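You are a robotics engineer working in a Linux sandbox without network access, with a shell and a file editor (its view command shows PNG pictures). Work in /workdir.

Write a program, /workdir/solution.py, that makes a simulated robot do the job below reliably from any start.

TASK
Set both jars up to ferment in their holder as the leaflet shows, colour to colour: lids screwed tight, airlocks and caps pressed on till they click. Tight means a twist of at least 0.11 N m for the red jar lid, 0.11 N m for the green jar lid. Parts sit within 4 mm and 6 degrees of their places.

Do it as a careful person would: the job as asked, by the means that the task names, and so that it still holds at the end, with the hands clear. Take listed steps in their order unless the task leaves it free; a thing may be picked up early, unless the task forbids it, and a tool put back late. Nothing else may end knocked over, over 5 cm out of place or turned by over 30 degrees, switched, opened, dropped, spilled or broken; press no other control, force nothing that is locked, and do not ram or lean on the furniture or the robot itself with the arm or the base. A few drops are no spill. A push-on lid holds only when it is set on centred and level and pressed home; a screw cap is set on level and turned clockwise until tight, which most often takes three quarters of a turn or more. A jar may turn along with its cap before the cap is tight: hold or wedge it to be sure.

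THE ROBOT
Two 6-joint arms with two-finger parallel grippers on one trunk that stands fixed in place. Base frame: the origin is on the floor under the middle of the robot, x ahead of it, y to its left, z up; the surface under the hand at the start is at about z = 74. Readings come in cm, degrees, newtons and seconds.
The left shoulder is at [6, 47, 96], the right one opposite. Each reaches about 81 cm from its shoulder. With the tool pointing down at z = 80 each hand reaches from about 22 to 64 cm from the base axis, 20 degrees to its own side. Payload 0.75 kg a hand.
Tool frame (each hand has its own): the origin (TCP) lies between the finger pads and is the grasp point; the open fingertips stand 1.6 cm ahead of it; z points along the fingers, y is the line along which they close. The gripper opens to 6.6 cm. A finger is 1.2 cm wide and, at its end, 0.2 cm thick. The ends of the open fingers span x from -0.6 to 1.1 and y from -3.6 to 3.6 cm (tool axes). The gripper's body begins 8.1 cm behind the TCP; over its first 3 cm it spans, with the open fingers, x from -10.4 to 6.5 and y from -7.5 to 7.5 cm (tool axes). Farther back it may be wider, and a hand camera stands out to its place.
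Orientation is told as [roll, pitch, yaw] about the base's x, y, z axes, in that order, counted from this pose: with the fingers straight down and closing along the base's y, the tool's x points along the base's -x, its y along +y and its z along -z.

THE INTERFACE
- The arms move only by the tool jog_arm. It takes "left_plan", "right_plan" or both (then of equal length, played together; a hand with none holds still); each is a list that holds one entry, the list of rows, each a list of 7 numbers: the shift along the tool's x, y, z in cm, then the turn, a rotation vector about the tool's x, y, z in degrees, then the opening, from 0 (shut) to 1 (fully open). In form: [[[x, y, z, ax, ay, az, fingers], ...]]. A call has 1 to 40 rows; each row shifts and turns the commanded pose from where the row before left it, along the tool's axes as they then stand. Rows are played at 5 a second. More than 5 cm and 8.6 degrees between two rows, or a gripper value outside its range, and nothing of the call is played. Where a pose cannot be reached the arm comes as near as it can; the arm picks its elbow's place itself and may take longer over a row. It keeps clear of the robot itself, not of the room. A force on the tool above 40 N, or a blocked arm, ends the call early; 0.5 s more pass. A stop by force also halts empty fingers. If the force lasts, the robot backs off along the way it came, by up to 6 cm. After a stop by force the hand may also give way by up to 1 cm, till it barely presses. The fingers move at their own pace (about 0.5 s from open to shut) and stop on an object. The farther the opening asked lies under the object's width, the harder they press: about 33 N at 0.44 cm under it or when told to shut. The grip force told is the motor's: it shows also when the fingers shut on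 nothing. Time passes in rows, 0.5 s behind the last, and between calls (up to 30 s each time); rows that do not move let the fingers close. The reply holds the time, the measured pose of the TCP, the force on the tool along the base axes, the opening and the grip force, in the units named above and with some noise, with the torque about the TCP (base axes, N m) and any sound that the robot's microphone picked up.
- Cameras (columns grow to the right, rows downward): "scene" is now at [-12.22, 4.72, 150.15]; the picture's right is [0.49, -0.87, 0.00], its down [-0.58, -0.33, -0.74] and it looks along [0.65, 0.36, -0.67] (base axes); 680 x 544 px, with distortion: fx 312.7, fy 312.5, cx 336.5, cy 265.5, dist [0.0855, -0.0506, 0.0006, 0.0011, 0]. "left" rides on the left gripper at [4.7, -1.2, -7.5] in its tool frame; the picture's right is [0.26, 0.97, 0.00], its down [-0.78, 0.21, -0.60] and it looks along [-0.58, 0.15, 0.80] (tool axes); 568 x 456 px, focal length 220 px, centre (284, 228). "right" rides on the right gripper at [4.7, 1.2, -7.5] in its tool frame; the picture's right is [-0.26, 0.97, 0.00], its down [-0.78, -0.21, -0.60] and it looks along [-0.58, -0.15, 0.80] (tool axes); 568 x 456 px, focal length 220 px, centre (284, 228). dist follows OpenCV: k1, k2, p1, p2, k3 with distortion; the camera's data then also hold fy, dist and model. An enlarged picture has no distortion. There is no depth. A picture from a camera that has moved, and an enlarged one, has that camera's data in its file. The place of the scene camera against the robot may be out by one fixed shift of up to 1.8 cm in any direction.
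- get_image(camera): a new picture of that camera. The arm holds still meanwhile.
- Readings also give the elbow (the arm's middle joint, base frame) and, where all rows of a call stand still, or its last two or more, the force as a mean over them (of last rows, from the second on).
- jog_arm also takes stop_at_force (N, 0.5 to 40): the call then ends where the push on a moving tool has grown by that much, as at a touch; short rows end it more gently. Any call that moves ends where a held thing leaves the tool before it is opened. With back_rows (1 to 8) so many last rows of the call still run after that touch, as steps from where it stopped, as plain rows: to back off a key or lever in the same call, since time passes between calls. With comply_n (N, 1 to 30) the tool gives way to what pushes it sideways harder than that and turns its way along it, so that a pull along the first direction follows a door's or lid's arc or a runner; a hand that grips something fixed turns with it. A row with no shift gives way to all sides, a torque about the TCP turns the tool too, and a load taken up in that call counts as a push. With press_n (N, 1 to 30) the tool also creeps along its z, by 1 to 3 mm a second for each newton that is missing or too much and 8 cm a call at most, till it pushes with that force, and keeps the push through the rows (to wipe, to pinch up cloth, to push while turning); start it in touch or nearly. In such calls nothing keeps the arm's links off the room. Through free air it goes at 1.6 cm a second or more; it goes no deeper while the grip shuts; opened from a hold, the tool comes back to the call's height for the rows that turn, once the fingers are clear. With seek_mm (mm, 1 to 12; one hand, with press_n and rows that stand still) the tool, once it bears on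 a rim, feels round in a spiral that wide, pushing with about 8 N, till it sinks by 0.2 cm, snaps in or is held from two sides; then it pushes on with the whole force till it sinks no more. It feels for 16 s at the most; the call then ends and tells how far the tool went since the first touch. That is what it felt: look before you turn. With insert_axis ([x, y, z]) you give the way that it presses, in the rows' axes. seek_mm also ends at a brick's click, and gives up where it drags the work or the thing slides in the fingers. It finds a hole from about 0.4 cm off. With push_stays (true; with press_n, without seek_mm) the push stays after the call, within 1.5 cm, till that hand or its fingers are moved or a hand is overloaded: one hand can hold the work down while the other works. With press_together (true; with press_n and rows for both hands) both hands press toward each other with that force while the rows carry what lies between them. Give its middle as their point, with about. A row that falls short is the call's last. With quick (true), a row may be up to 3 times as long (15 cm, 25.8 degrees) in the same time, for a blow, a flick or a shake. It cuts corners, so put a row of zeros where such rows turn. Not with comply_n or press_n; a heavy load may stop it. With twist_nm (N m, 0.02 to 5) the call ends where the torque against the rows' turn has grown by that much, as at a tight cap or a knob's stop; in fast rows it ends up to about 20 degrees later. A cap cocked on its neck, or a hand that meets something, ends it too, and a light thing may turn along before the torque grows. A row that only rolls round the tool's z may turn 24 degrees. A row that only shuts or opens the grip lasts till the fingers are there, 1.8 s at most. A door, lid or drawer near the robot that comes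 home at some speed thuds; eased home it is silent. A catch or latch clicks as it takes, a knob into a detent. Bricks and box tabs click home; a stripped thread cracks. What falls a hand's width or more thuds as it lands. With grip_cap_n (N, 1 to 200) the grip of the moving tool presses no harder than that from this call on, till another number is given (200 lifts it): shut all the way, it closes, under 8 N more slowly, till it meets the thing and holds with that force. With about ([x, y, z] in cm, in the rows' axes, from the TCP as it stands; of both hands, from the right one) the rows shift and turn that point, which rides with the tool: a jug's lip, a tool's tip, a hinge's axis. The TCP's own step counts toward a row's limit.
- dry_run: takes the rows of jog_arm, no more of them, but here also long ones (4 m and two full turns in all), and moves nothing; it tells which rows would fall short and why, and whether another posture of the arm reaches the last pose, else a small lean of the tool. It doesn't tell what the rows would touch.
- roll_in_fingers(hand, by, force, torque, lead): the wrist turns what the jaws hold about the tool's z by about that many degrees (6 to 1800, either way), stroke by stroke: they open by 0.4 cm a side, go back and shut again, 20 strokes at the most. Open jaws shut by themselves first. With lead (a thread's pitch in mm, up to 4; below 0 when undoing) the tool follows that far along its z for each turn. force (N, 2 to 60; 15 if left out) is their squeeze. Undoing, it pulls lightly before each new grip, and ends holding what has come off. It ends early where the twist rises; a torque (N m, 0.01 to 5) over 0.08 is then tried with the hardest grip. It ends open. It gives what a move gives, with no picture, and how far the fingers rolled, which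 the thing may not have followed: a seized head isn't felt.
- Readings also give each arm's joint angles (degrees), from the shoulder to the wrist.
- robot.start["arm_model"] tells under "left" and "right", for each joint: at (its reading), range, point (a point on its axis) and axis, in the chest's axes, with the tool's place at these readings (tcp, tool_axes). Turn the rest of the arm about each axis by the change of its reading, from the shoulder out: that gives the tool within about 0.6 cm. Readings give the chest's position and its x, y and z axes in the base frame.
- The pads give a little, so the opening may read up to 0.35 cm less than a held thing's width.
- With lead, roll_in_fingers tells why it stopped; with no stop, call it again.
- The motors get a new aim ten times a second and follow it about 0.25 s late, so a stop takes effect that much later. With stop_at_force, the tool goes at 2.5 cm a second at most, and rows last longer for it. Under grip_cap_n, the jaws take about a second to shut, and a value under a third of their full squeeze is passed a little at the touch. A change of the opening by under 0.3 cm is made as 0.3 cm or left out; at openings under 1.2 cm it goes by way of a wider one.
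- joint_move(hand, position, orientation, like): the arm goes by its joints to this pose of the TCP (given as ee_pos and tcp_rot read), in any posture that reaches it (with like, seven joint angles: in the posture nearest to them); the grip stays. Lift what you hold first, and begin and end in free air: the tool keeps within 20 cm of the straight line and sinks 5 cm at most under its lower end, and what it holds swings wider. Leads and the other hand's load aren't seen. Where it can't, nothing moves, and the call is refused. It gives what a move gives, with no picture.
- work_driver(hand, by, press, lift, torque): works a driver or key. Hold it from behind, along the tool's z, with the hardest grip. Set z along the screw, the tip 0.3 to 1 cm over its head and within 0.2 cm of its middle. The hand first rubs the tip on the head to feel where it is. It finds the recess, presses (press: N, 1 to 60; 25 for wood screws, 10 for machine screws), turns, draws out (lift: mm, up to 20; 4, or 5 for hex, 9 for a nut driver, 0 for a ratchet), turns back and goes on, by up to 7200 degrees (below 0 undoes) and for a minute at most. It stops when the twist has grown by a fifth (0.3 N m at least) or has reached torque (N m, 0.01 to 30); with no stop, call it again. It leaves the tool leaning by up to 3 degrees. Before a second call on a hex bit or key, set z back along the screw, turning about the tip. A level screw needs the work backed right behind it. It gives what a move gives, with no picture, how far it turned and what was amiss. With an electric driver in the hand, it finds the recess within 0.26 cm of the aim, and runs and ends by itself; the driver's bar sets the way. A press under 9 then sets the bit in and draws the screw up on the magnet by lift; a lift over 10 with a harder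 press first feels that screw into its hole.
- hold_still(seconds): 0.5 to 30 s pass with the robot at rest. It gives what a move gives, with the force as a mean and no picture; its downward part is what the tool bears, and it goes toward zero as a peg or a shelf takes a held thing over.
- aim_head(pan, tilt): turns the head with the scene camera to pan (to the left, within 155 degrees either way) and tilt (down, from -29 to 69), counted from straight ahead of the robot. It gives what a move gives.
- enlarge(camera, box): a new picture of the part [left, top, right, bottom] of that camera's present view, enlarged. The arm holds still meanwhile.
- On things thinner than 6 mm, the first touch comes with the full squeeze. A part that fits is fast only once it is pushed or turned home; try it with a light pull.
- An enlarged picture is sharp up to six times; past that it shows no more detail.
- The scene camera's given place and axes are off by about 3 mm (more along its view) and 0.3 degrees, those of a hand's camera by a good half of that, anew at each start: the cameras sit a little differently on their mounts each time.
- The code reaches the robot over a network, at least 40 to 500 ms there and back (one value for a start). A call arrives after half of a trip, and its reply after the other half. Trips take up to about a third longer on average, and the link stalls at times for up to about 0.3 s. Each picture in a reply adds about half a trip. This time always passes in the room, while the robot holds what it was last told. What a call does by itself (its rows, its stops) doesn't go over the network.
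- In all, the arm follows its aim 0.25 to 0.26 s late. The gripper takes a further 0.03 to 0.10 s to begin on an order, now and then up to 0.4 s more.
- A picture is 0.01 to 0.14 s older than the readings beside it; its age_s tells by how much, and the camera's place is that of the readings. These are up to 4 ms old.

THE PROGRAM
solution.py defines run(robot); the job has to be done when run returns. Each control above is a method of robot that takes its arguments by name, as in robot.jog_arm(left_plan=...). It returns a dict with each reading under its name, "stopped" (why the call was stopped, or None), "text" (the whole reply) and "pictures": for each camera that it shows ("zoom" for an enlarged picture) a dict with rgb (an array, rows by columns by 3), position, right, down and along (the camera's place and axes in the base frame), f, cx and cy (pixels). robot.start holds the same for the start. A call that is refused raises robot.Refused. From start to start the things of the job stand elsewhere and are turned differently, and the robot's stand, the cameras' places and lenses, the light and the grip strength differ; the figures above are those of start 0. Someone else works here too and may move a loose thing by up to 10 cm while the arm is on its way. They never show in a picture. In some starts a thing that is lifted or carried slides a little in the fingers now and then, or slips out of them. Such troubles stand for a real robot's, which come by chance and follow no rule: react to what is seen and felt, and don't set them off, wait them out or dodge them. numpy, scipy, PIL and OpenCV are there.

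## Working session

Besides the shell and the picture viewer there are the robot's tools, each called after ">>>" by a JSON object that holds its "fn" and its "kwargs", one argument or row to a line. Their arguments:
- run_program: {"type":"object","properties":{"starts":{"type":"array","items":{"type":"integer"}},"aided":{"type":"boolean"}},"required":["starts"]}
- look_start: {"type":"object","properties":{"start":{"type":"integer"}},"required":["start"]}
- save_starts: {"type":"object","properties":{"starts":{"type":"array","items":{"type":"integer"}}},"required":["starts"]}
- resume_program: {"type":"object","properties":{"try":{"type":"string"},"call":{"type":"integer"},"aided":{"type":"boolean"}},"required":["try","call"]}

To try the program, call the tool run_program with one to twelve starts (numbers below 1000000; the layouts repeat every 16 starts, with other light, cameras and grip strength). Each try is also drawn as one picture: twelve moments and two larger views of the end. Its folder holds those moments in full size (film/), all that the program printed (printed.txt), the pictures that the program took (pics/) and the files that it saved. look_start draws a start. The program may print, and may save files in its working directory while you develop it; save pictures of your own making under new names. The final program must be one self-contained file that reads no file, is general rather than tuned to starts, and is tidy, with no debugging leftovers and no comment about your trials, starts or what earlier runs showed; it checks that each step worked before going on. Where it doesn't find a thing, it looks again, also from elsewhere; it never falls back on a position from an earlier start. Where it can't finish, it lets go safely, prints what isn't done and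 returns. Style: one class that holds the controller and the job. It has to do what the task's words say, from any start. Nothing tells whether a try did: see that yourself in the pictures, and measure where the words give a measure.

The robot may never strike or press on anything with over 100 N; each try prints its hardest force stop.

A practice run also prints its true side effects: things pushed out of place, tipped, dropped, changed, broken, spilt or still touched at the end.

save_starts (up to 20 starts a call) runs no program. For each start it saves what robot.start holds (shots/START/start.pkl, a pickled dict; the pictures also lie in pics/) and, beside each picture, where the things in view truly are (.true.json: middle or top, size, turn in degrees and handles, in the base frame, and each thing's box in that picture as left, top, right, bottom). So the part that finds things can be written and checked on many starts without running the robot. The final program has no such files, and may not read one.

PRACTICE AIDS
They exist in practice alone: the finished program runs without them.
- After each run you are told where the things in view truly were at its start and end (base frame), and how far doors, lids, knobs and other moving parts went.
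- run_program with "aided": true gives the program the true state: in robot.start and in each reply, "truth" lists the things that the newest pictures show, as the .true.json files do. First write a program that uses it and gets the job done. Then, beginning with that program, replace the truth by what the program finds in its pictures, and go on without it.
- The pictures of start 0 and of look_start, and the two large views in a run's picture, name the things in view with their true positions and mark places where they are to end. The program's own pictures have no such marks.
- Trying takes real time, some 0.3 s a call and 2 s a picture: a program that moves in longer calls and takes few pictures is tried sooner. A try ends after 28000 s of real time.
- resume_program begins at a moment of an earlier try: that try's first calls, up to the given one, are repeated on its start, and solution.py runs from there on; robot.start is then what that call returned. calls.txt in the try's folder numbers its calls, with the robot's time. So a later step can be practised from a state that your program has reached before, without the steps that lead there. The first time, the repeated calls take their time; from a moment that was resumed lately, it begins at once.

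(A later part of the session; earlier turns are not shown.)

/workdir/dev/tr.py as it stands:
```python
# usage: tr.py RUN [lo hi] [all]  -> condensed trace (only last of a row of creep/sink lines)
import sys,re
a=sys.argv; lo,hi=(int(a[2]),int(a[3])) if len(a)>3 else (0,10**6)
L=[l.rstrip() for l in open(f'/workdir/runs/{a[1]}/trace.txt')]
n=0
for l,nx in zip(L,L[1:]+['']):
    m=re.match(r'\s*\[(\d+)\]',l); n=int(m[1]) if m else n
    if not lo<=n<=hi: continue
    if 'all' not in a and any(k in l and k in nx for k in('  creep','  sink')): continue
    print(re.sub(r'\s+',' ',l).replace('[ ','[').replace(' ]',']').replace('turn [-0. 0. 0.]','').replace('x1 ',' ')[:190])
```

```bash
cd /workdir && python3 dev/tr.py 032_start0 | cut -c1-130 | grep -v 'width\|line_up\|pick '
```

```text
[446] t938 cpu1 install airlock green
 [446] tilt 65 cost 4.6
 [450] fit airlock q0.86 shift [-0.01 0.01 0.] turn [-0. 0. 0.2]
 [452] grasp error [0.14 -0.18 0.11] force [1.0, -1.0, 1.1]
 [460] fit airlock q0.86 shift [-0.03 0.06 0.] turn [-0.4 -1.3 -0.]
 [460] fit lid q0.75 shift [-0.2 0.24 -0.08] turn [0.1 -0. -0.]
 [460] miss [-0.44 0.34 -1.28] radial -0.54 lean 1.5
 [464] fit airlock q0.85 shift [0. -0. 0.] turn [-0.1 -0.1 -0.]
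 [464] fit lid q0.76 shift [0. -0. 0.03] turn [0.1 -0. 0.]
 [464] miss [-0.17 0.15 -1.16] radial -0.22 lean 0.3
 [468] creep [-0.01 -0.04 -0.39]
 [470] fit airlock q0.82 shift [0.01 -0. 0.01] turn [-0.4 -0.1 0.]
 [470] fit lid q0.78 shift [-0. 0. -0.02] turn [0. 0. -0.]
 [470] close miss [0. -0.01 -0.37]
 [478] sink [0.04 -0.01 0.59] behind 0.03 [1.3, -0.2, 0.8]
[478] t1004 cpu3 press_home green
 [479] push 4 depth 1.15 [-0.23 0.08 -0.55] [0.2, 0.1, 5.2]
 [480] push 8 depth 1.28 [-0.37 0.13 -0.68] [1.9, -1.9, 16.2]
 [481] ['heard: snap']
 [481] push 12 depth 1.42 [-0.54 0.25 -0.82] [3.4, -1.3, 22.6]
[486] t1018 cpu3 confirm green airlock
 [488] fit airlock q0.83 shift [0.2 0.03 0.05] turn [-0.6 -0.6 0.]
 [488] fit lid q0.82 shift [0.19 0.02 0.04] turn [0.4 0.2 -0.]
[488] t1020 cpu4 install airlock red
[488] t1020 cpu16 ferry airlock
[489] t1040 cpu16 calibrate right
 [493] fit holderx9 q0.52 shift [0.65 -0.11 0.3] turn [-2.7 3.9 -4.]
 [496] fit airlockx5 q0.88 shift [1.2 -0.85 -0.84] turn [-2.1 1. -0.5]
 [499] fit holderx12 q0.63 shift [0.75 -0.08 -0.39] turn [0.5 0.8 1.5]
 [502] fit holderx9 q0.79 shift [0.41 -0.46 -0.22] turn [0.9 0.7 0.7]
 [505] fit holderx9 q0.63 shift [-0.16 0.6 -0.46] turn [-0.6 -0.6 -0.3]
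 [508] fit holderx9 q0.56 shift [-0.65 0.76 -0.42] turn [-0.6 -1.3 -1.1]
 [511] fit airlockx5 q0.90 shift [0.46 -0.04 -0.29] turn [0.5 0. 0.2]
 [514] fit airlockx4 q0.88 shift [0.16 -0.07 -0.2] turn [0.4 0. 0.4]
 errors [1.35 -0.5 -0.32 3.26 -1.84 1.52 -1.88 0.33 -0.77 0.14 -0.51 -0.31 -0.34 -0.16 0.03] gains [1.01 1. 0.99] bias [-0.1 0.08 
 [518] fit airlock q0.87 shift [0.16 -0.11 -0.18] turn [-0. 0. 0.6]
 [520] grasp error [-0.06 0.02 0.07] force [-4.0, -4.0, 1.3]
[522] t1126 cpu20 put_down right airlock
 [529] fit airlock q0.81 shift [-0.04 0.2 -0.19] turn [-0. 0. 3.4]
 [530] tilt 60 cost 2.0
 [534] fit airlock q0.80 shift [-0.25 -0.04 0.02] turn [-0. 0. 0.2]
 [536] grasp error [0.25 -0.33 0.18] force [-1.1, 1.7, 1.3]
 [544] fit airlock q0.89 shift [-0.07 0.14 0.02] turn [-0.4 -0. 0.]
 [544] fit lid q0.79 shift [-0.07 0.42 -0.05] turn [0.1 0.1 -0.]
 [544] miss [-0.21 0.41 -1.23] radial -0.40 lean 0.1
 [548] creep [-0.04 0.04 -0.42]
 [550] fit airlock q0.88 shift [-0.01 0.01 -0.01] turn [0.4 0.3 0.]
 [550] fit lid q0.81 shift [0.02 0.01 0.01] turn [0. 0. 0.]
 [550] close miss [0.03 0.02 -0.38]
 [556] sink [0.02 0.01 0.59] behind 0.00 [-0.5, -0.5, 2.3]
[556] t1208 cpu21 press_home red
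 [557] push 4 depth 1.19 [-0.29 0.09 -0.6] [2.4, -1.0, 4.4]
 [558] push 8 depth 1.37 [-0.27 0.08 -0.78] [2.2, -1.4, 16.7]
 [559] ['heard: snap']
 [559] push 12 depth 1.55 [-0.39 0.2 -0.95] [3.2, -4.8, 23.3]
[564] t1222 cpu22 confirm red airlock
 [566] fit airlock q0.79 shift [-0.06 0.06 0.03] turn [-0.6 0.2 -0.]
 [566] fit lid q0.85 shift [-0.06 0.03 0.03] turn [0.4 0.3 0.]
[566] t1224 cpu22 install float green
 [566] tilt 25 cost 0.0
 [571] fit float q0.84 shift [0.09 -0.06 -0.13] turn [-0. -0. -0.]
 [573] grasp error [0.1 -0.1 0.02] force [-3.4, 4.0, 1.4]
 [580] fit float q0.61 shift [-0.11 0.04 -0.12] turn [-1.3 -3.9 0.]
 [580] fit airlock q0.65 shift [0.1 -0.03 0.08] turn [-0.1 0. -0.]
 [580] miss [-0.28 0.13 -1.28] radial -0.31 lean 4.1
 [584] fit float q0.76 shift [0.09 -0.02 0.14] turn [1.2 3.8 0.]
 [584] fit airlock q0.65 shift [-0. 0.02 0.01] turn [-0.3 0.1 0.]
 [584] miss [-0.16 0.15 -1.64] radial -0.21 lean 4.0
 [588] fit float q0.58 shift [-0.09 0.03 -0.12] turn [-1.4 -4. -0.]
 [588] fit airlock q0.65 shift [0. -0.01 0.02] turn [-0.2 0.1 0.]
 [588] miss [-0.38 0.12 -1.28] radial -0.39 lean 4.2
 [592] fit float q0.80 shift [0.1 -0.04 0.11] turn [1.4 3.9 0.]
 [592] fit airlock q0.67 shift [0.01 -0.01 -0.] turn [-0.3 0.1 -0.]
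 [592] miss [-0.15 0.14 -1.58] radial -0.19 lean 4.0
 [604] creep [-0.03 -0.01 0.61]
 [606] fit float q0.71 shift [-0.01 0.01 0.02] turn [-0. 0.1 0.]
 [606] fit airlock q0.50 shift [0.02 -0. 0.01] turn [-0. -0. -0.]
 [606] close miss [0.01 -0.05 0.64]
 [611] sink [-0.04 -0.02 1.02] behind 0.26 [0.3, -0.6, 2.6]
 [616] fit float q0.65 shift [-0.09 0.03 -0.12] turn [-1.5 -4.2 0.]
 [616] fit airlock q0.63 shift [-0.01 -0.01 -0.01] turn [-0.2 0. 0.]
 [616] miss [-0.43 0.24 -1.42] radial -0.49 lean 4.7
 [620] fit float q0.81 shift [0.12 -0.04 0.09] turn [1.4 4.2 0.]
 [620] fit airlock q0.66 shift [0. 0.01 0.01] turn [-0.3 0.1 0.]
 [620] miss [-0.24 0.18 -1.69] radial -0.29 lean 4.3
 [624] fit float q0.66 shift [-0.08 0.03 -0.13] turn [-1.3 -3.8 -0.]
 [624] fit airlock q0.65 shift [-0.02 -0. -0.01] turn [-0.2 0.1 0.]
 [624] miss [-0.49 0.31 -1.42] radial -0.57 lean 4.1
 [628] fit float q0.80 shift [0.11 -0.04 0.11] turn [1.3 3.9 0.]
 [628] fit airlock q0.67 shift [0.02 -0.01 0.] turn [-0.3 0.1 0.]
 [628] miss [-0.26 0.19 -1.63] radial -0.32 lean 4.1
 [639] creep [0.03 -0.06 0.62]
 [641] fit float q0.71 shift [-0.04 0.02 0.04] turn [0.1 0.2 0.]
 [641] fit airlock q0.52 shift [0.01 0. 0.] turn [-0. -0. -0.]
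 [641] close miss [0.11 -0.09 0.62]
 [646] fit float q0.63 shift [-0.05 0.01 -0.16] turn [-1.5 -4.3 -0.]
 [646] fit airlock q0.65 shift [-0. 0.02 0.01] turn [-0.2 0. 0.]
 [646] miss [-0.38 0.17 -1.36] radial -0.42 lean 4.6
 [650] fit float q0.79 shift [0.1 -0.03 0.12] turn [1.4 4.1 0.]
 [650] fit airlock q0.67 shift [0. -0.02 -0.] turn [-0.3 0. 0.]
 [650] miss [0.04 0.11 -1.71] radial -0.01 lean 4.3
 [654] fit float q0.58 shift [-0.08 0.02 -0.14] turn [-1.2 -3.9 0.]
 [654] fit airlock q0.66 shift [-0.01 0.02 -0.02] turn [-0.2 0. 0.]
 [654] miss [-0.29 0.23 -1.42] radial -0.36 lean 4.3
 [658] fit float q0.79 shift [0.09 -0.02 0.14] turn [1.1 3.8 0.]
 [658] fit airlock q0.67 shift [0.01 -0.02 0.01] turn [-0.3 0.1 0.]
 [658] miss [0.02 0.13 -1.72] radial -0.03 lean 3.8
 [671] creep [-0.01 0.05 0.51]
 [673] fit float q0.65 shift [-0.08 0.03 -0.18] turn [-0.5 -2. 0.]
 [673] fit airlock q0.53 shift [0.02 0.01 0.] turn [-0. -0. -0.]
 [673] close miss [-0. 0.05 0.75]
 [679] sink [0.04 0.02 1.57] behind 0.00 [0.0, -0.8, 2.3]
[684] t1425 cpu27 confirm green float
 [686] fit float q0.60 shift [0.03 -0.09 -0.04] turn [-1.2 0.1 -0.]
 [686] fit airlock q0.48 shift [0.12 -0.09 -0.15] turn [-0.5 -1.1 -0.]
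[686] t1427 cpu28 install float red
 [686] tilt 25 cost 0.4
 [690] fit float q0.91 shift [0.09 0.01 -0.1] turn [-0. -0. -0.]
 [692] grasp error [0.03 0.07 0.13] force [-2.5, 3.6, 2.0]
 [699] fit float q0.57 shift [0.09 -0.03 -0.] turn [1.6 2.7 0.]
 [699] fit airlock q0.49 shift [0.17 -0.09 0.17] turn [-0.1 0. 0.]
 [699] miss [0.18 0.14 -1.36] radial 0.09 lean 3.4
 [703] fit float q0.78 shift [-0.11 0.08 0.02] turn [-1.5 -2.5 -0.]
 [703] fit airlock q0.66 shift [-0.26 0.06 -0.16] turn [-0.4 -0.1 0.]
 [703] miss [-0.24 0.36 -1.57] radial -0.39 lean 2.8
 [707] fit float q0.77 shift [-0.02 0. 0.02] turn [0. -0.1 -0.]
 [707] fit airlock q0.48 shift [0.27 -0.06 0.15] turn [-0.1 0.1 0.]
 [707] miss [0.19 0.19 -1.4] radial 0.07 lean 0.2
 [711] fit float q0.80 shift [-0.02 0.01 0.02] turn [-0.1 -0.3 -0.]
 [711] fit airlock q0.50 shift [-0.1 0.01 0.13] turn [0.1 0.1 0.]
 [711] miss [-0.12 0.32 -1.4] radial -0.27 lean 0.3
 [722] creep [-0.01 0.04 0.68]
 [724] fit float q0.69 shift [0. 0. 0.] turn [-0.1 0.1 -0.]
 [724] fit airlock q0.60 shift [0.01 0.04 -0.] turn [0. 0. 0.]
 [724] close miss [0.03 0.07 0.71]
 [731] sink [0.01 -0.09 1.57] behind 0.01 [0.3, -0.2, 2.4]
[736] t1517 cpu30 confirm red float
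 [738] fit float q0.56 shift [-0.25 0.27 -0.21] turn [3.5 -0.1 0.]
 [738] fit airlock q0.72 shift [-0.25 0.07 -0.17] turn [-0.4 -0.5 -0.]
[738] t1519 cpu31 install cap green
 [738] tilt 25 cost 0.5
 [742] fit cap q0.92 shift [0.02 -0.01 -0.01] turn [-0. -0. 0.]
 [744] grasp error [-0. 0.03 -0.03] force [-1.8, 3.9, 2.7]
 [751] fit cap q0.90 shift [-0.01 0.02 -0.] turn [-0.2 -0.5 0.]
 [751] fit airlock q0.60 shift [-0.01 -0.01 -0.01] turn [-0.1 0. 0.]
 [751] miss [-0.08 0.29 -2.01] radial -0.19 lean 0.5
 [761] creep [0.01 0.02 -0.49]
 [763] fit cap q0.90 shift [0. -0. -0.] turn [-0. 0. -0.]
 [763] fit airlock q0.54 shift [0. -0.02 0.01] turn [-0. -0. -0.]
 [763] close miss [0.01 -0.01 -0.44]
 [771] sink [-0.15 0.03 0.21] behind 0.25 [1.6, -0.4, 5.6]
[771] t1585 cpu33 press_home green
 [772] push 4 depth 0.71 [-0.2 0.12 -0.49] [2.0, -0.5, 6.4]
 [773] push 8 depth 0.90 [-0.29 0.04 -0.68] [-1.0, -0.1, 12.5]
 [774] ['heard: snap']
 [774] push 12 depth 0.94 [-0.29 0.14 -0.71] [4.4, -2.3, 18.5]
[779] t1599 cpu33 confirm green cap
 [781] fit cap q0.95 shift [0.12 -0.01 0.12] turn [-0.3 -0.3 0.]
 [781] fit airlock q0.56 shift [-0.04 0.02 0.06] turn [0.2 0.2 0.]
[781] t1601 cpu33 install cap red
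 [781] tilt 25 cost 1.2
 [785] fit cap q0.67 shift [0.02 0.06 0.01] 
 [787] grasp error [-0.05 -0.11 0.02] force [-1.5, 1.1, 2.4]
 [795] fit cap q0.94 shift [0.05 -0.02 0.01] turn [-0.2 -0.7 0.]
 [795] fit airlock q0.69 shift [-0.23 0.07 -0.16] turn [-0.1 0. -0.]
 [795] miss [-0.41 0.21 -2.1] radial -0.46 lean 0.5
 [803] creep [-0. -0.05 -0.5]
 [805] fit cap q0.94 shift [-0.01 0. 0.01] turn [-0.1 0. -0.]
 [805] fit airlock q0.72 shift [0. -0.03 0.01] turn [-0. -0. -0.]
 [805] close miss [0.04 -0.09 -0.47]
 [812] sink [-0.02 0.03 0.17] behind 0.26 [-0.6, -0.3, 4.8]
[812] t1666 cpu35 press_home red
 [813] push 4 depth 0.22 [0.04 0.06 -0.05] [0.6, -1.1, 13.5]
 [814] push 8 depth 0.56 [-0.13 0.2 -0.39] [2.4, -1.3, 12.2]
 [815] push 12 depth 0.64 [-0.2 0.25 -0.47] [3.2, -1.5, 20.8]
 [816] push 16 depth 0.78 [-0.33 0.36 -0.6] [2.6, -3.6, 23.1]
 [817] push 20 depth 1.22 [-0.68 0.68 -1.04] [2.3, -1.5, 23.3]
 [818] push 24 depth 3.36 [-1.52 1.02 -3.17] [0.9, 0.1, 14.6]
[823] t1686 cpu35 confirm red cap
 [825] fit cap q0.97 shift [0.21 -0.11 0.3] turn [-0.1 -0.6 -0.]
 [825] fit airlock q0.76 shift [0.14 -0.12 -0.11] turn [0.1 -0.1 -0.]
```

View /workdir/runs/032_start0/film.png

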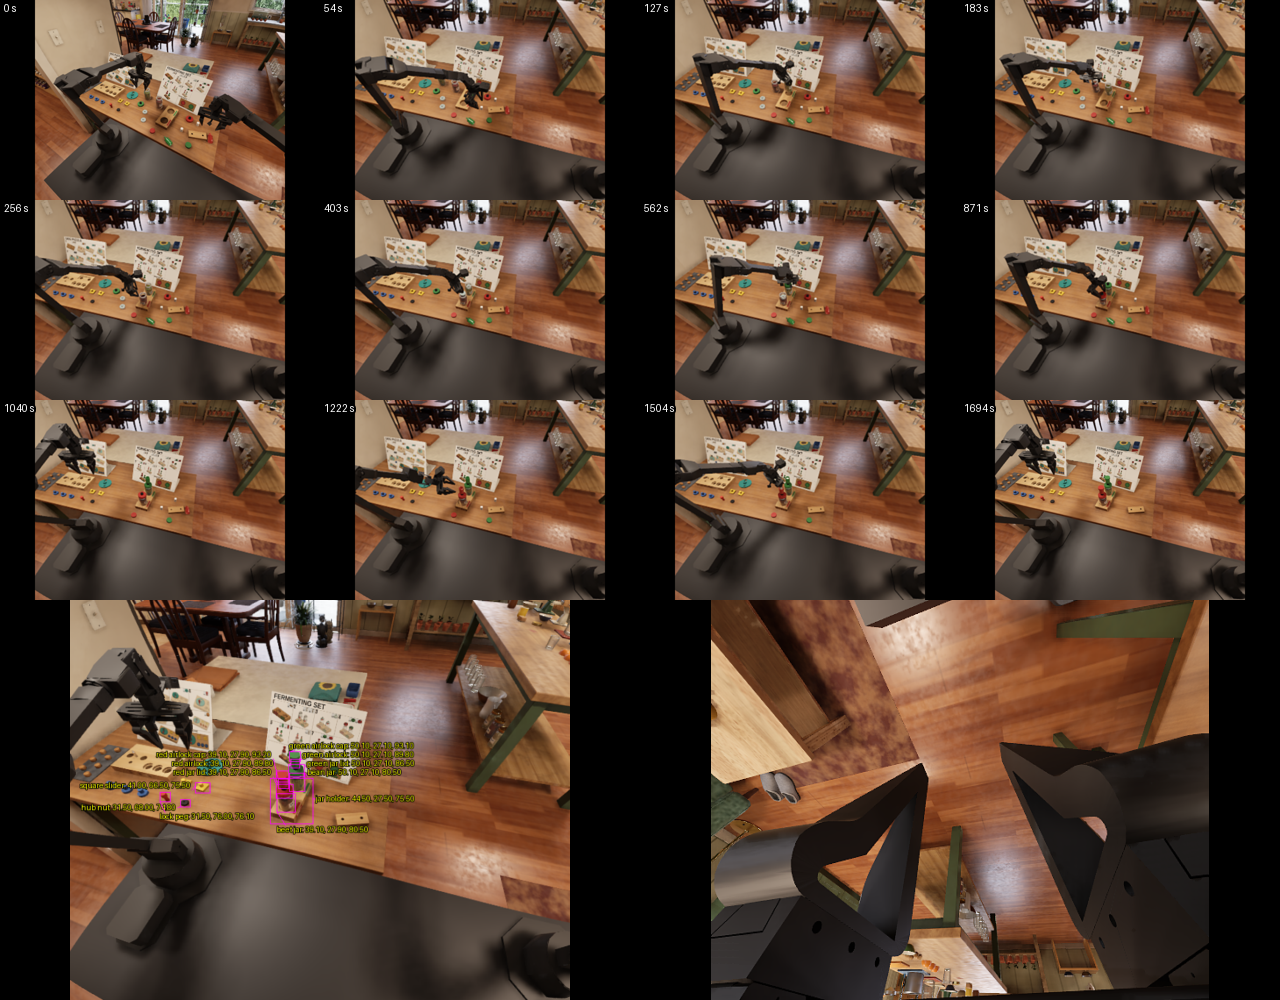

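```bash
cd /workdir && wc -l dev/src/*.py && cat dev/src/f_job.py
```

```text
  100 dev/src/a_geometry.py
  321 dev/src/b_vision.py
  138 dev/src/c_survey.py
  298 dev/src/d_plan.py
   75 dev/src/e_calib.py
  471 dev/src/f_job.py
 1403 total
# ---------------------------------------------------------------- the controller and the job

JAR_WEIGHT = 3.3
TIGHT = 0.11
WAIST_PLAY = 0.2
NUDGES = [0.0, -0.08, 0.08, 0.0, -0.14, 0.14]


class Fermenter:
    """Drives the arms through the leaflet's steps; a step that goes wrong raises RuntimeError and is tried anew."""

    def __init__(self, robot):
        self.robot, self.reading, self.clicked = robot, robot.start, False
        self.arms = {name: Record(name=name, aim=None, opening=FULL_OPENING, held=None, part=None, lens=None, gains=None,
                                  errors=np.zeros(15), sightings=[], bias=np.zeros((2, 6)), balks=[], side=1) for name in SHOULDER}
        self.left = self.arms["left"]
        self.world, self.holder, self.loose, self.nudge = None, None, [], np.zeros(3)
        self.stacks = {colour: [] for colour in FILLING}

    # ---- moving

    def take_over(self, arm):
        """Makes the arm's command the pose in which it stands."""
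        arm.aim = self.joints(arm)
        if arm.lens is None:
            p, R, _ = forward(arm.name, arm.aim)
            arm.lens = camera_of(self.robot.start["pictures"][arm.name])
            arm.lens.eye, arm.lens.axes = (arm.lens.eye - p) @ R, arm.lens.axes @ R
        with suppress(self.robot.Refused):
            self.reading = self.robot.joint_move(hand=arm.name, position=self.reading[arm.name + "_ee_pos"],
                                                 orientation=self.reading[arm.name + "_tcp_rot"])

    def joints(self, arm):
        R = Rotation.from_euler("xyz", self.reading[arm.name + "_tcp_rot"], degrees=True).as_matrix() @ TOOL_DOWN
        return inverse(arm.name, np.array(self.reading[arm.name + "_ee_pos"]), R)

    def pose(self, arm):
        return pose_of(arm, self.joints(arm))

    def command(self, arm, aims):
        """Plays rows that take the arm's command through these joint angles."""
        rows, grip = [], 0.0 if arm.held else arm.opening / FULL_OPENING
        for aim in aims:
            step = step_between(arm, arm.aim, aim)
            for q in between(arm.aim, aim, int(max(np.linalg.norm(step[:3]) / 4.5, np.linalg.norm(step[3:]) / 8)) + 1):
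                rows.append([*step_between(arm, arm.aim, q).tolist(), grip])
                arm.aim = q
        for first in range(0, len(rows), 40):
            self.reading = self.robot.jog_arm(**{arm.name + "_plan": [rows[first:first + 40]]})
            self.clicked |= "snap" in self.reading["text"] or "click" in self.reading["text"]
            short = [told for name, told in self.reading.items() if "out of reach" in name]
            if short:
                arm.balks.append(self.joints(arm))
            if short or self.reading["stopped"]:
                reason = self.reading["stopped"] or short[0]
                self.take_over(arm)
                raise RuntimeError(f"the {arm.name} arm was stopped: {reason}")

    def move(self, arm, path, push=0.0, learn=0.0):
        """Takes the joints along the path, allowing for their friction and for a downward push of the tool.

        With learn, that share of the error at the end goes into the model of the friction.
        """
        start = last = self.joints(arm)
        push -= JAR_WEIGHT * (arm.held is not None and arm.held.kind == "jar")
        way, aims = np.zeros(6), []
        for q in path:
            turning = abs(q - last) > 0.04
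            way, last = np.where(turning, np.sign(q - last), way), np.where(turning, q, last)
            aims += [at - lag(arm, at, way) + yielding(arm, at, push) for at in ([q] if aims else [start, q])]
        self.command(arm, aims + aims[-1:])
        reached = self.joints(arm)
        error = np.clip(reached - path[-1], -0.6, 0.6) * ((reached - start) * way > 0.3)
        arm.bias += learn * error * [way > 0, way < 0]

    def slide(self, arm, p, R, step=1.0, **options):
        """Moves the tool along a straight line."""
        p0, R0 = self.pose(arm)
        turn = rotvec(R @ R0.T)
        shares = between(0, 1, int(max(np.linalg.norm(p - p0) / step, np.linalg.norm(turn) / 4)) + 1)
        self.move(arm, [joints_for(arm, p0 + (p - p0) * s, rotation(*turn * s) @ R0) for s in shares], **options)

    def shift(self, arm, offset, **options):
        p, R = self.pose(arm)
        self.slide(arm, p + offset, R, **options)

    def creep(self, arm, offset):
        """Shifts the tool a little, as nearly by offset as can be done without turning shoulder or elbow back.

        The arm follows small shifts smoothly but small turns only in jerks, and a joint that turns back sticks.
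        """
        p, R, _ = forward(arm.name, arm.aim)
        J = wrist_motion(arm.name, arm.aim)
        waist, _, elbow = np.linalg.solve(J, offset)
        if waist * arm.side < -0.05:
            arm.side, waist = -arm.side, waist / 2 - WAIST_PLAY * arm.side
        elbow = max(elbow, 0.0)
        shift = J @ [arm.side * max(waist * arm.side, 0.0), max((offset[2] - J[2, 2] * elbow) / J[2, 1], 0.0), elbow]
        self.command(arm, [inverse(arm.name, p + share * shift, R) for share in (0.5, 1, 1)])

    def swing_through(self, arm, corners):
        """Moves from corner to corner by the joints, easing in and out."""
        path = []
        for a, b in zip(corners, corners[1:]):
            count = int(np.linalg.norm((b - a) * [1, 1, 1, 0.4, 0.5, 0.4]) / (2.5 if arm.held else 3.5)) + 2
            path += [a + (b - a) * np.sin(angle) ** 2 for angle in between(0, np.pi / 2, count) if abs(b - a).max() > 0.1]
        self.move(arm, path + corners[-1:], learn=0.3)

    def travel(self, arm, goal, touching=()):
        room = 1.5 if len(arm.sightings) > 2 else 3.5
        self.swing_through(arm, plan_route(arm, self.world, self.joints(arm), goal, touching, room))

    def park(self, arm):
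        start, place = self.joints(arm), PARKED[arm.name]
        goal = inverse(arm.name, place, tool_axes(bearing(place - SHOULDER[arm.name]), 25 * (arm.held is not None)))
        if abs(goal - start).max() < 3:
            return
        if self.world:
            self.travel(arm, goal)
        else:
            self.swing_through(arm, [start, start - [0, 6, 0, 0, 0, 0], goal])

    def set_fingers(self, arm, opening):
        arm.held, arm.opening = None, opening
        self.command(arm, [arm.aim])

    # ---- seeing

    def survey(self):
        """Maps the table with the head camera, the arms being out of its way."""
        for arm in self.arms.values():
            self.park(arm)
        self.reading = self.robot.aim_head(pan=15, tilt=50)
        camera = camera_of(self.robot.get_image(camera="scene")["pictures"]["scene"])
        corners = project(camera, np.array([(x, y, TABLE) for x in (19, 50, 82) for y in (-32, 15, 64)] + [(78, 60, 87)]))
        low, high, tile = np.maximum(corners.min(0) - 8, 0), np.minimum(corners.max(0) + 8, camera.size), np.array([200, 160])
        columns, rows = (np.linspace(a, b - size, int(np.ceil((b - a - 20) / (size - 20)))).astype(int).tolist()
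                         for a, b, size in zip(low, high, tile))
        tiles = [self.robot.enlarge(camera="scene", box=[x, y, x + 200, y + 160])["pictures"]["zoom"]
                 for x in columns for y in rows]
        wanted = [(kind, own_colour(kind, colour)) for colour, stack in self.stacks.items() for kind in list(PARTS)[len(stack):]]
        table = read_table(mosaic(tiles), wanted, self.stacked)
        if table.holder is None:
            raise RuntimeError("the holder is not to be seen")
        self.holder, stacked = table.holder, self.stacked(table.holder)
        self.stacks = {colour: [stacked.pop(0) for _ in stack] for colour, stack in self.stacks.items()}
        self.world = Record(things=sum(self.stacks.values(), [table.holder] + table.things), leaflets=table.leaflets,
                            clutter=table.clutter, ground=self.world.ground if self.world else None)
        self.world.ground = self.world.ground or [middle(thing) for thing in self.world.things]
        self.loose = [thing for thing in table.things if thing.kind in PARTS]

    def stacked(self, holder):
        """The parts that are in place, as they stand if the holder is here."""
        return [moved(thing, (mouth_of(holder, colour) - stack[0].p) * [1, 1, 0])
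                for colour, stack in self.stacks.items() for thing in stack]

    def look(self, arm, points=None):
        """A view from the hand camera, enlarged round the points, with the fingers taken out."""
        self.reading = self.robot.hold_still(seconds=0.5)
        q = self.joints(arm)
        camera = hand_camera(arm, q)
        box = [0, 0, *map(int, camera.size)] if points is None else frame_round(camera, points)
        picture = self.robot.enlarge(camera=arm.name, box=box)["pictures"]["zoom"]
        told = camera_of(picture)
        camera.f, camera.centre, camera.size, camera.q = told.f, told.centre, told.size, q
        view = make_view(camera, picture["rgb"], white_balance(picture["rgb"]) if arm.gains is None else arm.gains)
        p, R = pose_of(arm, q)
        fingers = [hull_mask(view, finger_points(self.reading[arm.name + "_opening"], side) @ R.T + p, int(view.f / 40))
                   for side in (-1, 1)]
        grey = np.ptp(view.image, axis=2) < 14 + 0.12 * view.image.max(2)
        dark = cv2.morphologyEx(((view.image.max(2) < 85) & grey).astype(np.uint8), cv2.MORPH_OPEN, np.ones((3, 3)))
        hide(view, cv2.dilate(dark * (fingers[0] | fingers[1]), np.ones((7, 7))) > 0)
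        return view

    def calibrate(self, arm):
        """Learns how far the arm truly is from its readings, by looking at the mapped things from all sides."""
        gains = []
        for q in calibration_poses(arm, self.world, 8):
            self.travel(arm, q)
            view = self.look(arm)
            gains.append(white_balance(view.rgb))
            near = [thing for thing in self.world.things
                    if np.linalg.norm(thing.p - view.eye) < 45 and in_frame(view, middle(thing)[None], 0)[0]]
            doubt = 1 / (1 + len(arm.sightings)) ** 0.7
            result = fit(view, near, doubt * np.array([1.5, 1.5, 1.5, 4, 4, 4]), view.eye, tries=int(9000 * doubt))
            if result.quality > 0.5:
                points = np.vstack([outline(thing, view.eye)[0][::6] for thing in near])
                seen = (points - view.eye) @ result.turn.T + view.eye + result.shift
                arm.sightings.append((view.q, points[shows(view, seen)], project(view, seen[shows(view, seen)])))
                arm.errors = solve_errors(arm)
        arm.gains = np.median(gains, axis=0)
        if len(arm.sightings) < 4:
            arm.errors, arm.sightings = np.zeros(15), []
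            raise RuntimeError(f"the {arm.name} hand's camera does not see what the head saw")

    def find(self, arm, thing):
        """Looks closely at a thing that should rest in view and puts its place right; returns the correction."""
        view = self.look(arm, surroundings(thing, 1.5))
        result = fit(view, [thing], np.array([0.5, 0.5, 0.15, 0, 0, 4 * is_lying(thing)]), middle(thing))
        if result.quality < 0.55:
            raise RuntimeError(f"the {name_of(thing)} is not where it was")
        thing.p, thing.R = result.thing.p, result.thing.R
        return np.linalg.norm(result.shift)

    def measure(self, colour, close=False):
        """Finds, in one picture, how the held part sits in the fingers and where the mouth for it is.

        From close above, the part hides most of the mouth, and the picture mainly tells its place to the side.
        """
        arm, base = self.left, self.base(colour)
        held = placed(arm.held, *self.pose(arm))
        rim = self.mouth(colour) + circle(radius(base) + 0.8 if base.kind in SHAPES else 5.5, -0.8 - 2 * close, 12)[0]
        view = self.look(arm, np.vstack([surroundings(held, 0.6), rim]))
        p, R = pose_of(arm, view.q)
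        yaw = bearing(R[:, 1]) - 90
        result = fit(view, [placed(arm.held, p, R)], np.array([0.3, 0.15, 0.3, 1.5, 3, 0]), p + R[:, 2], yaw)
        if result.quality < 0.45:
            raise RuntimeError(f"the {name_of(held)} does not sit in the fingers as it should")
        arm.held = placed(result.thing, -p @ R, R.T)
        hide(view, silhouette(view, result.thing, 4))
        spread = [0.02, 0.15, 0.02, 0, 0, 0] if close else [0.4, 0.4, 0.2, 0.5, 0.5, base.kind == "holder"]
        result = fit(view, [base], np.array(spread), self.mouth(colour), yaw)
        if result.quality > 0.45:
            for thing in self.stacks[colour] or [base]:
                thing.p = thing.p + result.shift
        elif not close:
            raise RuntimeError(f"the {name_of(base)} is not where it was")

    # ---- the stacks

    def base(self, colour):
        """The thing whose mouth takes the next part of this colour."""
        kind = PARTS[list(PARTS)[len(self.stacks[colour])]].base
        return next(thing for thing in [self.holder] + self.stacks[colour] if thing.kind == kind)

    def mouth(self, colour):
        return mouth_of(self.base(colour), colour)

    # ---- handling

    def pick(self, part, grasp):
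        arm, kind = grasp.arm, PARTS[part.kind]
        self.set_fingers(arm, grasp.hold.opening)
        p, R = aim_at(grasp, part)
        back = stand_off(part.kind, R)
        self.travel(arm, joints_for(arm, p + back, R))
        if self.find(arm, part) > 0.6:
            self.slide(arm, aim_at(grasp, part)[0] + back, R)
            self.find(arm, part)
        p, R = aim_at(grasp, part)
        self.slide(arm, p + 0.3 * back, R, learn=0.5)
        self.slide(arm, p, R, step=0.4, learn=0.3)
        note("grasp error", self.pose(arm)[0] - p, "force", self.reading[arm.name + "_ft_force"])
        p, R = self.pose(arm)
        arm.held, arm.part = placed(part, -p @ R, R.T), part
        arm.held.p[1] = 0.0
        self.command(arm, [arm.aim])
        note("width", self.reading[arm.name + "_opening"])
        if abs(self.reading[arm.name + "_opening"] - kind.width) > 0.45:
            self.set_fingers(arm, grasp.hold.opening)
            self.shift(arm, back)
            raise RuntimeError(f"the fingers missed the {name_of(part)}")
        self.world.things = [thing for thing in self.world.things if thing is not part]
        self.shift(arm, 3 * UP)

    def put_down(self, arm, spot, release):
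        """Sets the held part on the table."""
        part, hold = arm.part, Record(tilt=release.hold.tilt, held=arm.held)
        p, R = grasp_pose(hold, spot, release.turn)
        self.travel(arm, joints_for(arm, p + 2.5 * UP, R))
        self.slide(arm, p - 0.1 * UP, R, step=0.4)
        self.let_go(arm, release.hold.opening)
        part.p, part.R = spot.p, spot.R
        self.world.things.append(part)
        self.shift(arm, stand_off(part.kind, R))

    def let_go(self, arm, opening):
        self.move(arm, [self.joints(arm)])
        self.set_fingers(arm, opening)

    def ferry(self, part, plan):
        arm = plan.grasp.arm
        if arm is not self.left:
            self.park(self.left)
            if not arm.sightings:
                self.calibrate(arm)
        self.pick(part, plan.grasp)
        self.put_down(arm, plan.spot, plan.release)
        self.find(arm, part)
        if arm is not self.left:
            self.park(arm)

    def hover(self, colour, seating):
        """The pose that has the held part upright over its mouth, both in sight of the hand camera."""
        held = self.left.held
        over = make_thing(held.kind, None, self.mouth(colour) + PARTS[held.kind].gap * UP)
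        return grasp_pose(Record(tilt=seating.hold.tilt, held=held), over, seating.turn)

    def miss(self, colour):
        """The way from the held part's foot to the point of its mouth that it aims at."""
        return self.mouth(colour) + self.nudge - foot_at(self.left, self.joints(self.left))

    def depth(self, colour):
        return self.miss(colour)[2]

    def line_up(self, colour, seating):
        """Brings the held part upright over its mouth and close to it; tells whether it is well in line.

        It comes from above, from beyond and from one side, so that every big joint goes one way only.
        """
        arm, entry = self.left, PARTS[self.left.held.kind].entry
        outward = unit((self.mouth(colour) - SHOULDER[arm.name]) * [1, 1, 0])
        aside = 0.25 * outward - 0.15 * np.cross(UP, outward)
        for _ in range(4):
            p, R = self.hover(colour, seating)
            self.slide(arm, p + 3 * aside + 1.2 * UP, R)
            self.slide(arm, p + aside, R, step=0.4)
            self.measure(colour)
            lean, miss, arm.side = np.degrees(span(self.pose(arm)[1] @ arm.held.R[:, 2])), self.miss(colour), 1
            note("miss", miss, "radial %.2f" % (miss @ outward), "lean %.1f" % lean)
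            if span(miss) < 0.6 and miss @ outward < 0.05 and lean < 1.5:
                break
        for _ in range(4):
            for _ in range(16):
                miss = self.miss(colour) + (0.45 - entry) * UP + 0.03 * outward
                if miss[2] > 0.25 or miss[2] > -0.1 and span(miss - outward * max(miss @ outward, 0)) < 0.055:
                    break
                self.creep(arm, np.r_[np.clip(0.6 * miss[:2], -0.12, 0.12), np.clip(miss[2], -0.3, 0)])
                note("  creep", self.miss(colour))
            self.measure(colour, close=True)
            note("close miss", self.miss(colour))
            miss = self.miss(colour)
            if span(miss - 0.02 * outward) < 0.09:
                return True
            if miss @ outward > 0.1 or miss[2] > entry - 0.2:
                break
        return False

    def insert(self, colour):
        """Lowers the lined-up part in small steps, as far as it should go freely; tells whether it went in."""
        kind, behind = PARTS[self.left.held.kind], 0.0
        while behind < 0.25 and self.depth(colour) < kind.reach - 0.05:
            miss = self.miss(colour)
            step = min(0.15 if miss[2] < kind.entry + 0.4 else 0.3, kind.reach - miss[2])
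            self.creep(self.left, np.r_[np.clip(0.5 * miss[:2], -0.06, 0.06), -step])
            behind = max(0.0, behind + 0.85 * step - (self.depth(colour) - miss[2]))
            note("  sink", self.miss(colour), "behind %.2f" % behind, self.reading["left_ft_force"])
        return self.depth(colour) > kind.reach - 0.3

    def press_home(self, colour):
        """Pushes the held part straight down, harder and harder, until it clicks."""
        arm, self.clicked = self.left, False
        start, R = self.pose(arm)
        for push in (4, 8, 12, 16, 20, 24):
            self.slide(arm, np.r_[start[:2], self.pose(arm)[0][2] - 0.1], R, push=push)
            note("push", push, "depth %.2f" % self.depth(colour), self.pose(arm)[0] - start, self.reading["left_ft_force"])
            if self.clicked:
                return

    def screw(self, colour, seating):
        """Turns the lid clockwise, stroke by stroke, pressing on it so that the jar stays put."""
        arm, turn, turned = self.left, seating.turn, 0.0
        hold, foot = Record(tilt=seating.hold.tilt, held=arm.held), foot_at(arm, self.joints(arm))
        foot[2] = self.mouth(colour)[2] - PARTS["lid"].reach

        def arc(start, end):
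            lid = make_thing("lid", None, foot - min(turned / 900, 0.6) * UP)
            return [joints_for(arm, *grasp_pose(hold, lid, at)) for at in between(start, end, int(abs(end - start) / 6) + 1)]

        free = []
        while turned < 1200:
            self.move(arm, arc(turn, seating.arc[1]), push=5 if turned < 430 else 12)
            twist = self.reading["left_torque"][2]
            free += [twist] * (turned < 300)
            turned += turn - seating.arc[1]
            note("turned %.0f depth %.2f" % (turned, self.depth(colour)), self.reading["left_torque"], self.reading["left_ft_force"], self.reading["left_opening"])
            if turned > 590 and twist - np.median(free) > 2 * TIGHT:
                return
            self.let_go(arm, FULL_OPENING)
            self.move(arm, arc(seating.arc[1], seating.arc[0]))
            arm.held, turn = hold.held, seating.arc[0]
            self.command(arm, [arm.aim])
        raise RuntimeError(f"the {colour} lid does not come tight")

    def seat(self, colour, seating):
        arm, part = self.left, self.left.part
        p, R = self.hover(colour, seating)
        self.travel(arm, joints_for(arm, p + 1.2 * UP, R), self.stacks[colour] + [self.holder])
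        for nudge in NUDGES:
            self.nudge = nudge * heading(seating.turn)
            if self.line_up(colour, seating) and self.insert(colour):
                break
            self.shift(arm, (max(self.depth(colour), 0) + 0.6) * UP, step=0.4)
        else:
            raise RuntimeError(f"the {name_of(part)} does not go in")
        if part.kind == "lid":
            self.screw(colour, seating)
        elif part.kind in ("airlock", "cap"):
            self.press_home(colour)
        self.let_go(arm, min(PARTS[part.kind].width + PARTS[part.kind].release, FULL_OPENING))
        part.p, part.R = self.mouth(colour) - PARTS[part.kind].seated * UP, np.eye(3)
        self.world.things.append(part)
        self.shift(arm, 2.5 * UP, step=0.6)
        self.set_fingers(arm, FULL_OPENING)
        self.shift(arm, stand_off(part.kind, self.pose(arm)[1]) - 1.5 * UP)
        self.confirm(colour, part)
        self.loose = [thing for thing in self.loose if thing is not part]
        self.stacks[colour].append(part)

    def confirm(self, colour, part):
        view = self.look(self.left, surroundings(part, 2.5))
        result = fit(view, [part], np.array([0.3, 0.3, 0.3, 3, 3, 0]), middle(part))
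        hide(view, silhouette(view, result.thing, 3))
        fit(view, [self.base(colour)], np.array([0.3, 0.3, 0.3, 1, 1, 0]), self.mouth(colour))

    def install(self, kind, colour):
        """Fetches the next part of this colour, by way of a handier place if need be, and seats it."""
        parts = [thing for thing in self.loose if thing.kind == kind and thing.colour == own_colour(kind, colour)]
        if not parts:
            raise RuntimeError(f"no {kind} for the {colour} jar is to be seen")
        seatings = plan_seatings(self.left, self.world, parts[0], self.mouth(colour), self.stacks[colour] + [self.holder])
        if not seatings:
            raise RuntimeError(f"the arm cannot bring the {kind} to the {colour} jar")
        plan, part = min(((plan_direct(self.left, self.world, part, seatings), part) for part in parts),
                         key=lambda option: option[0].cost)
        if plan.cost > seatings[0].cost + 7:
            detour = plan_ferry(self.arms, self.world, part, seatings)
            if detour.cost < plan.cost:
                self.ferry(part, detour)
                plan = plan_direct(self.left, self.world, part, seatings)
        if plan.cost == np.inf:
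            raise RuntimeError(f"neither hand can get at the {name_of(part)}")
        note("tilt", plan.seating.hold.tilt, "cost %.1f" % plan.cost)
        self.pick(part, plan.grasp)
        self.seat(colour, plan.seating)

    def recover(self):
        """Frees the hands after a trouble and maps the table anew."""
        for arm in self.arms.values():
            if arm.held and self.reading[arm.name + "_opening"] < PARTS[arm.held.kind].width - 0.6:
                self.set_fingers(arm, FULL_OPENING)
        self.survey()
        if self.left.held:
            raise ValueError("held")

    def work(self):
        if not self.left.sightings:
            self.calibrate(self.left)
        order = sorted(FILLING, key=lambda colour: -span(mouth_of(self.holder, colour) - SHOULDER["left"]))
        for step, kind in enumerate(PARTS):
            for colour in order:
                if len(self.stacks[colour]) == step:
                    self.install(kind, colour)

    def run(self):
        for arm in self.arms.values():
            if arm.aim is None:
                self.take_over(arm)
        for attempt in range(4):
            try:
                if attempt or not self.world:
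                    self.recover()
                self.work()
                break
            except (RuntimeError, self.robot.Refused) as trouble:
                print("Trouble:", trouble)
        self.park(self.left)


def run(robot):
    Fermenter(robot).run()
```

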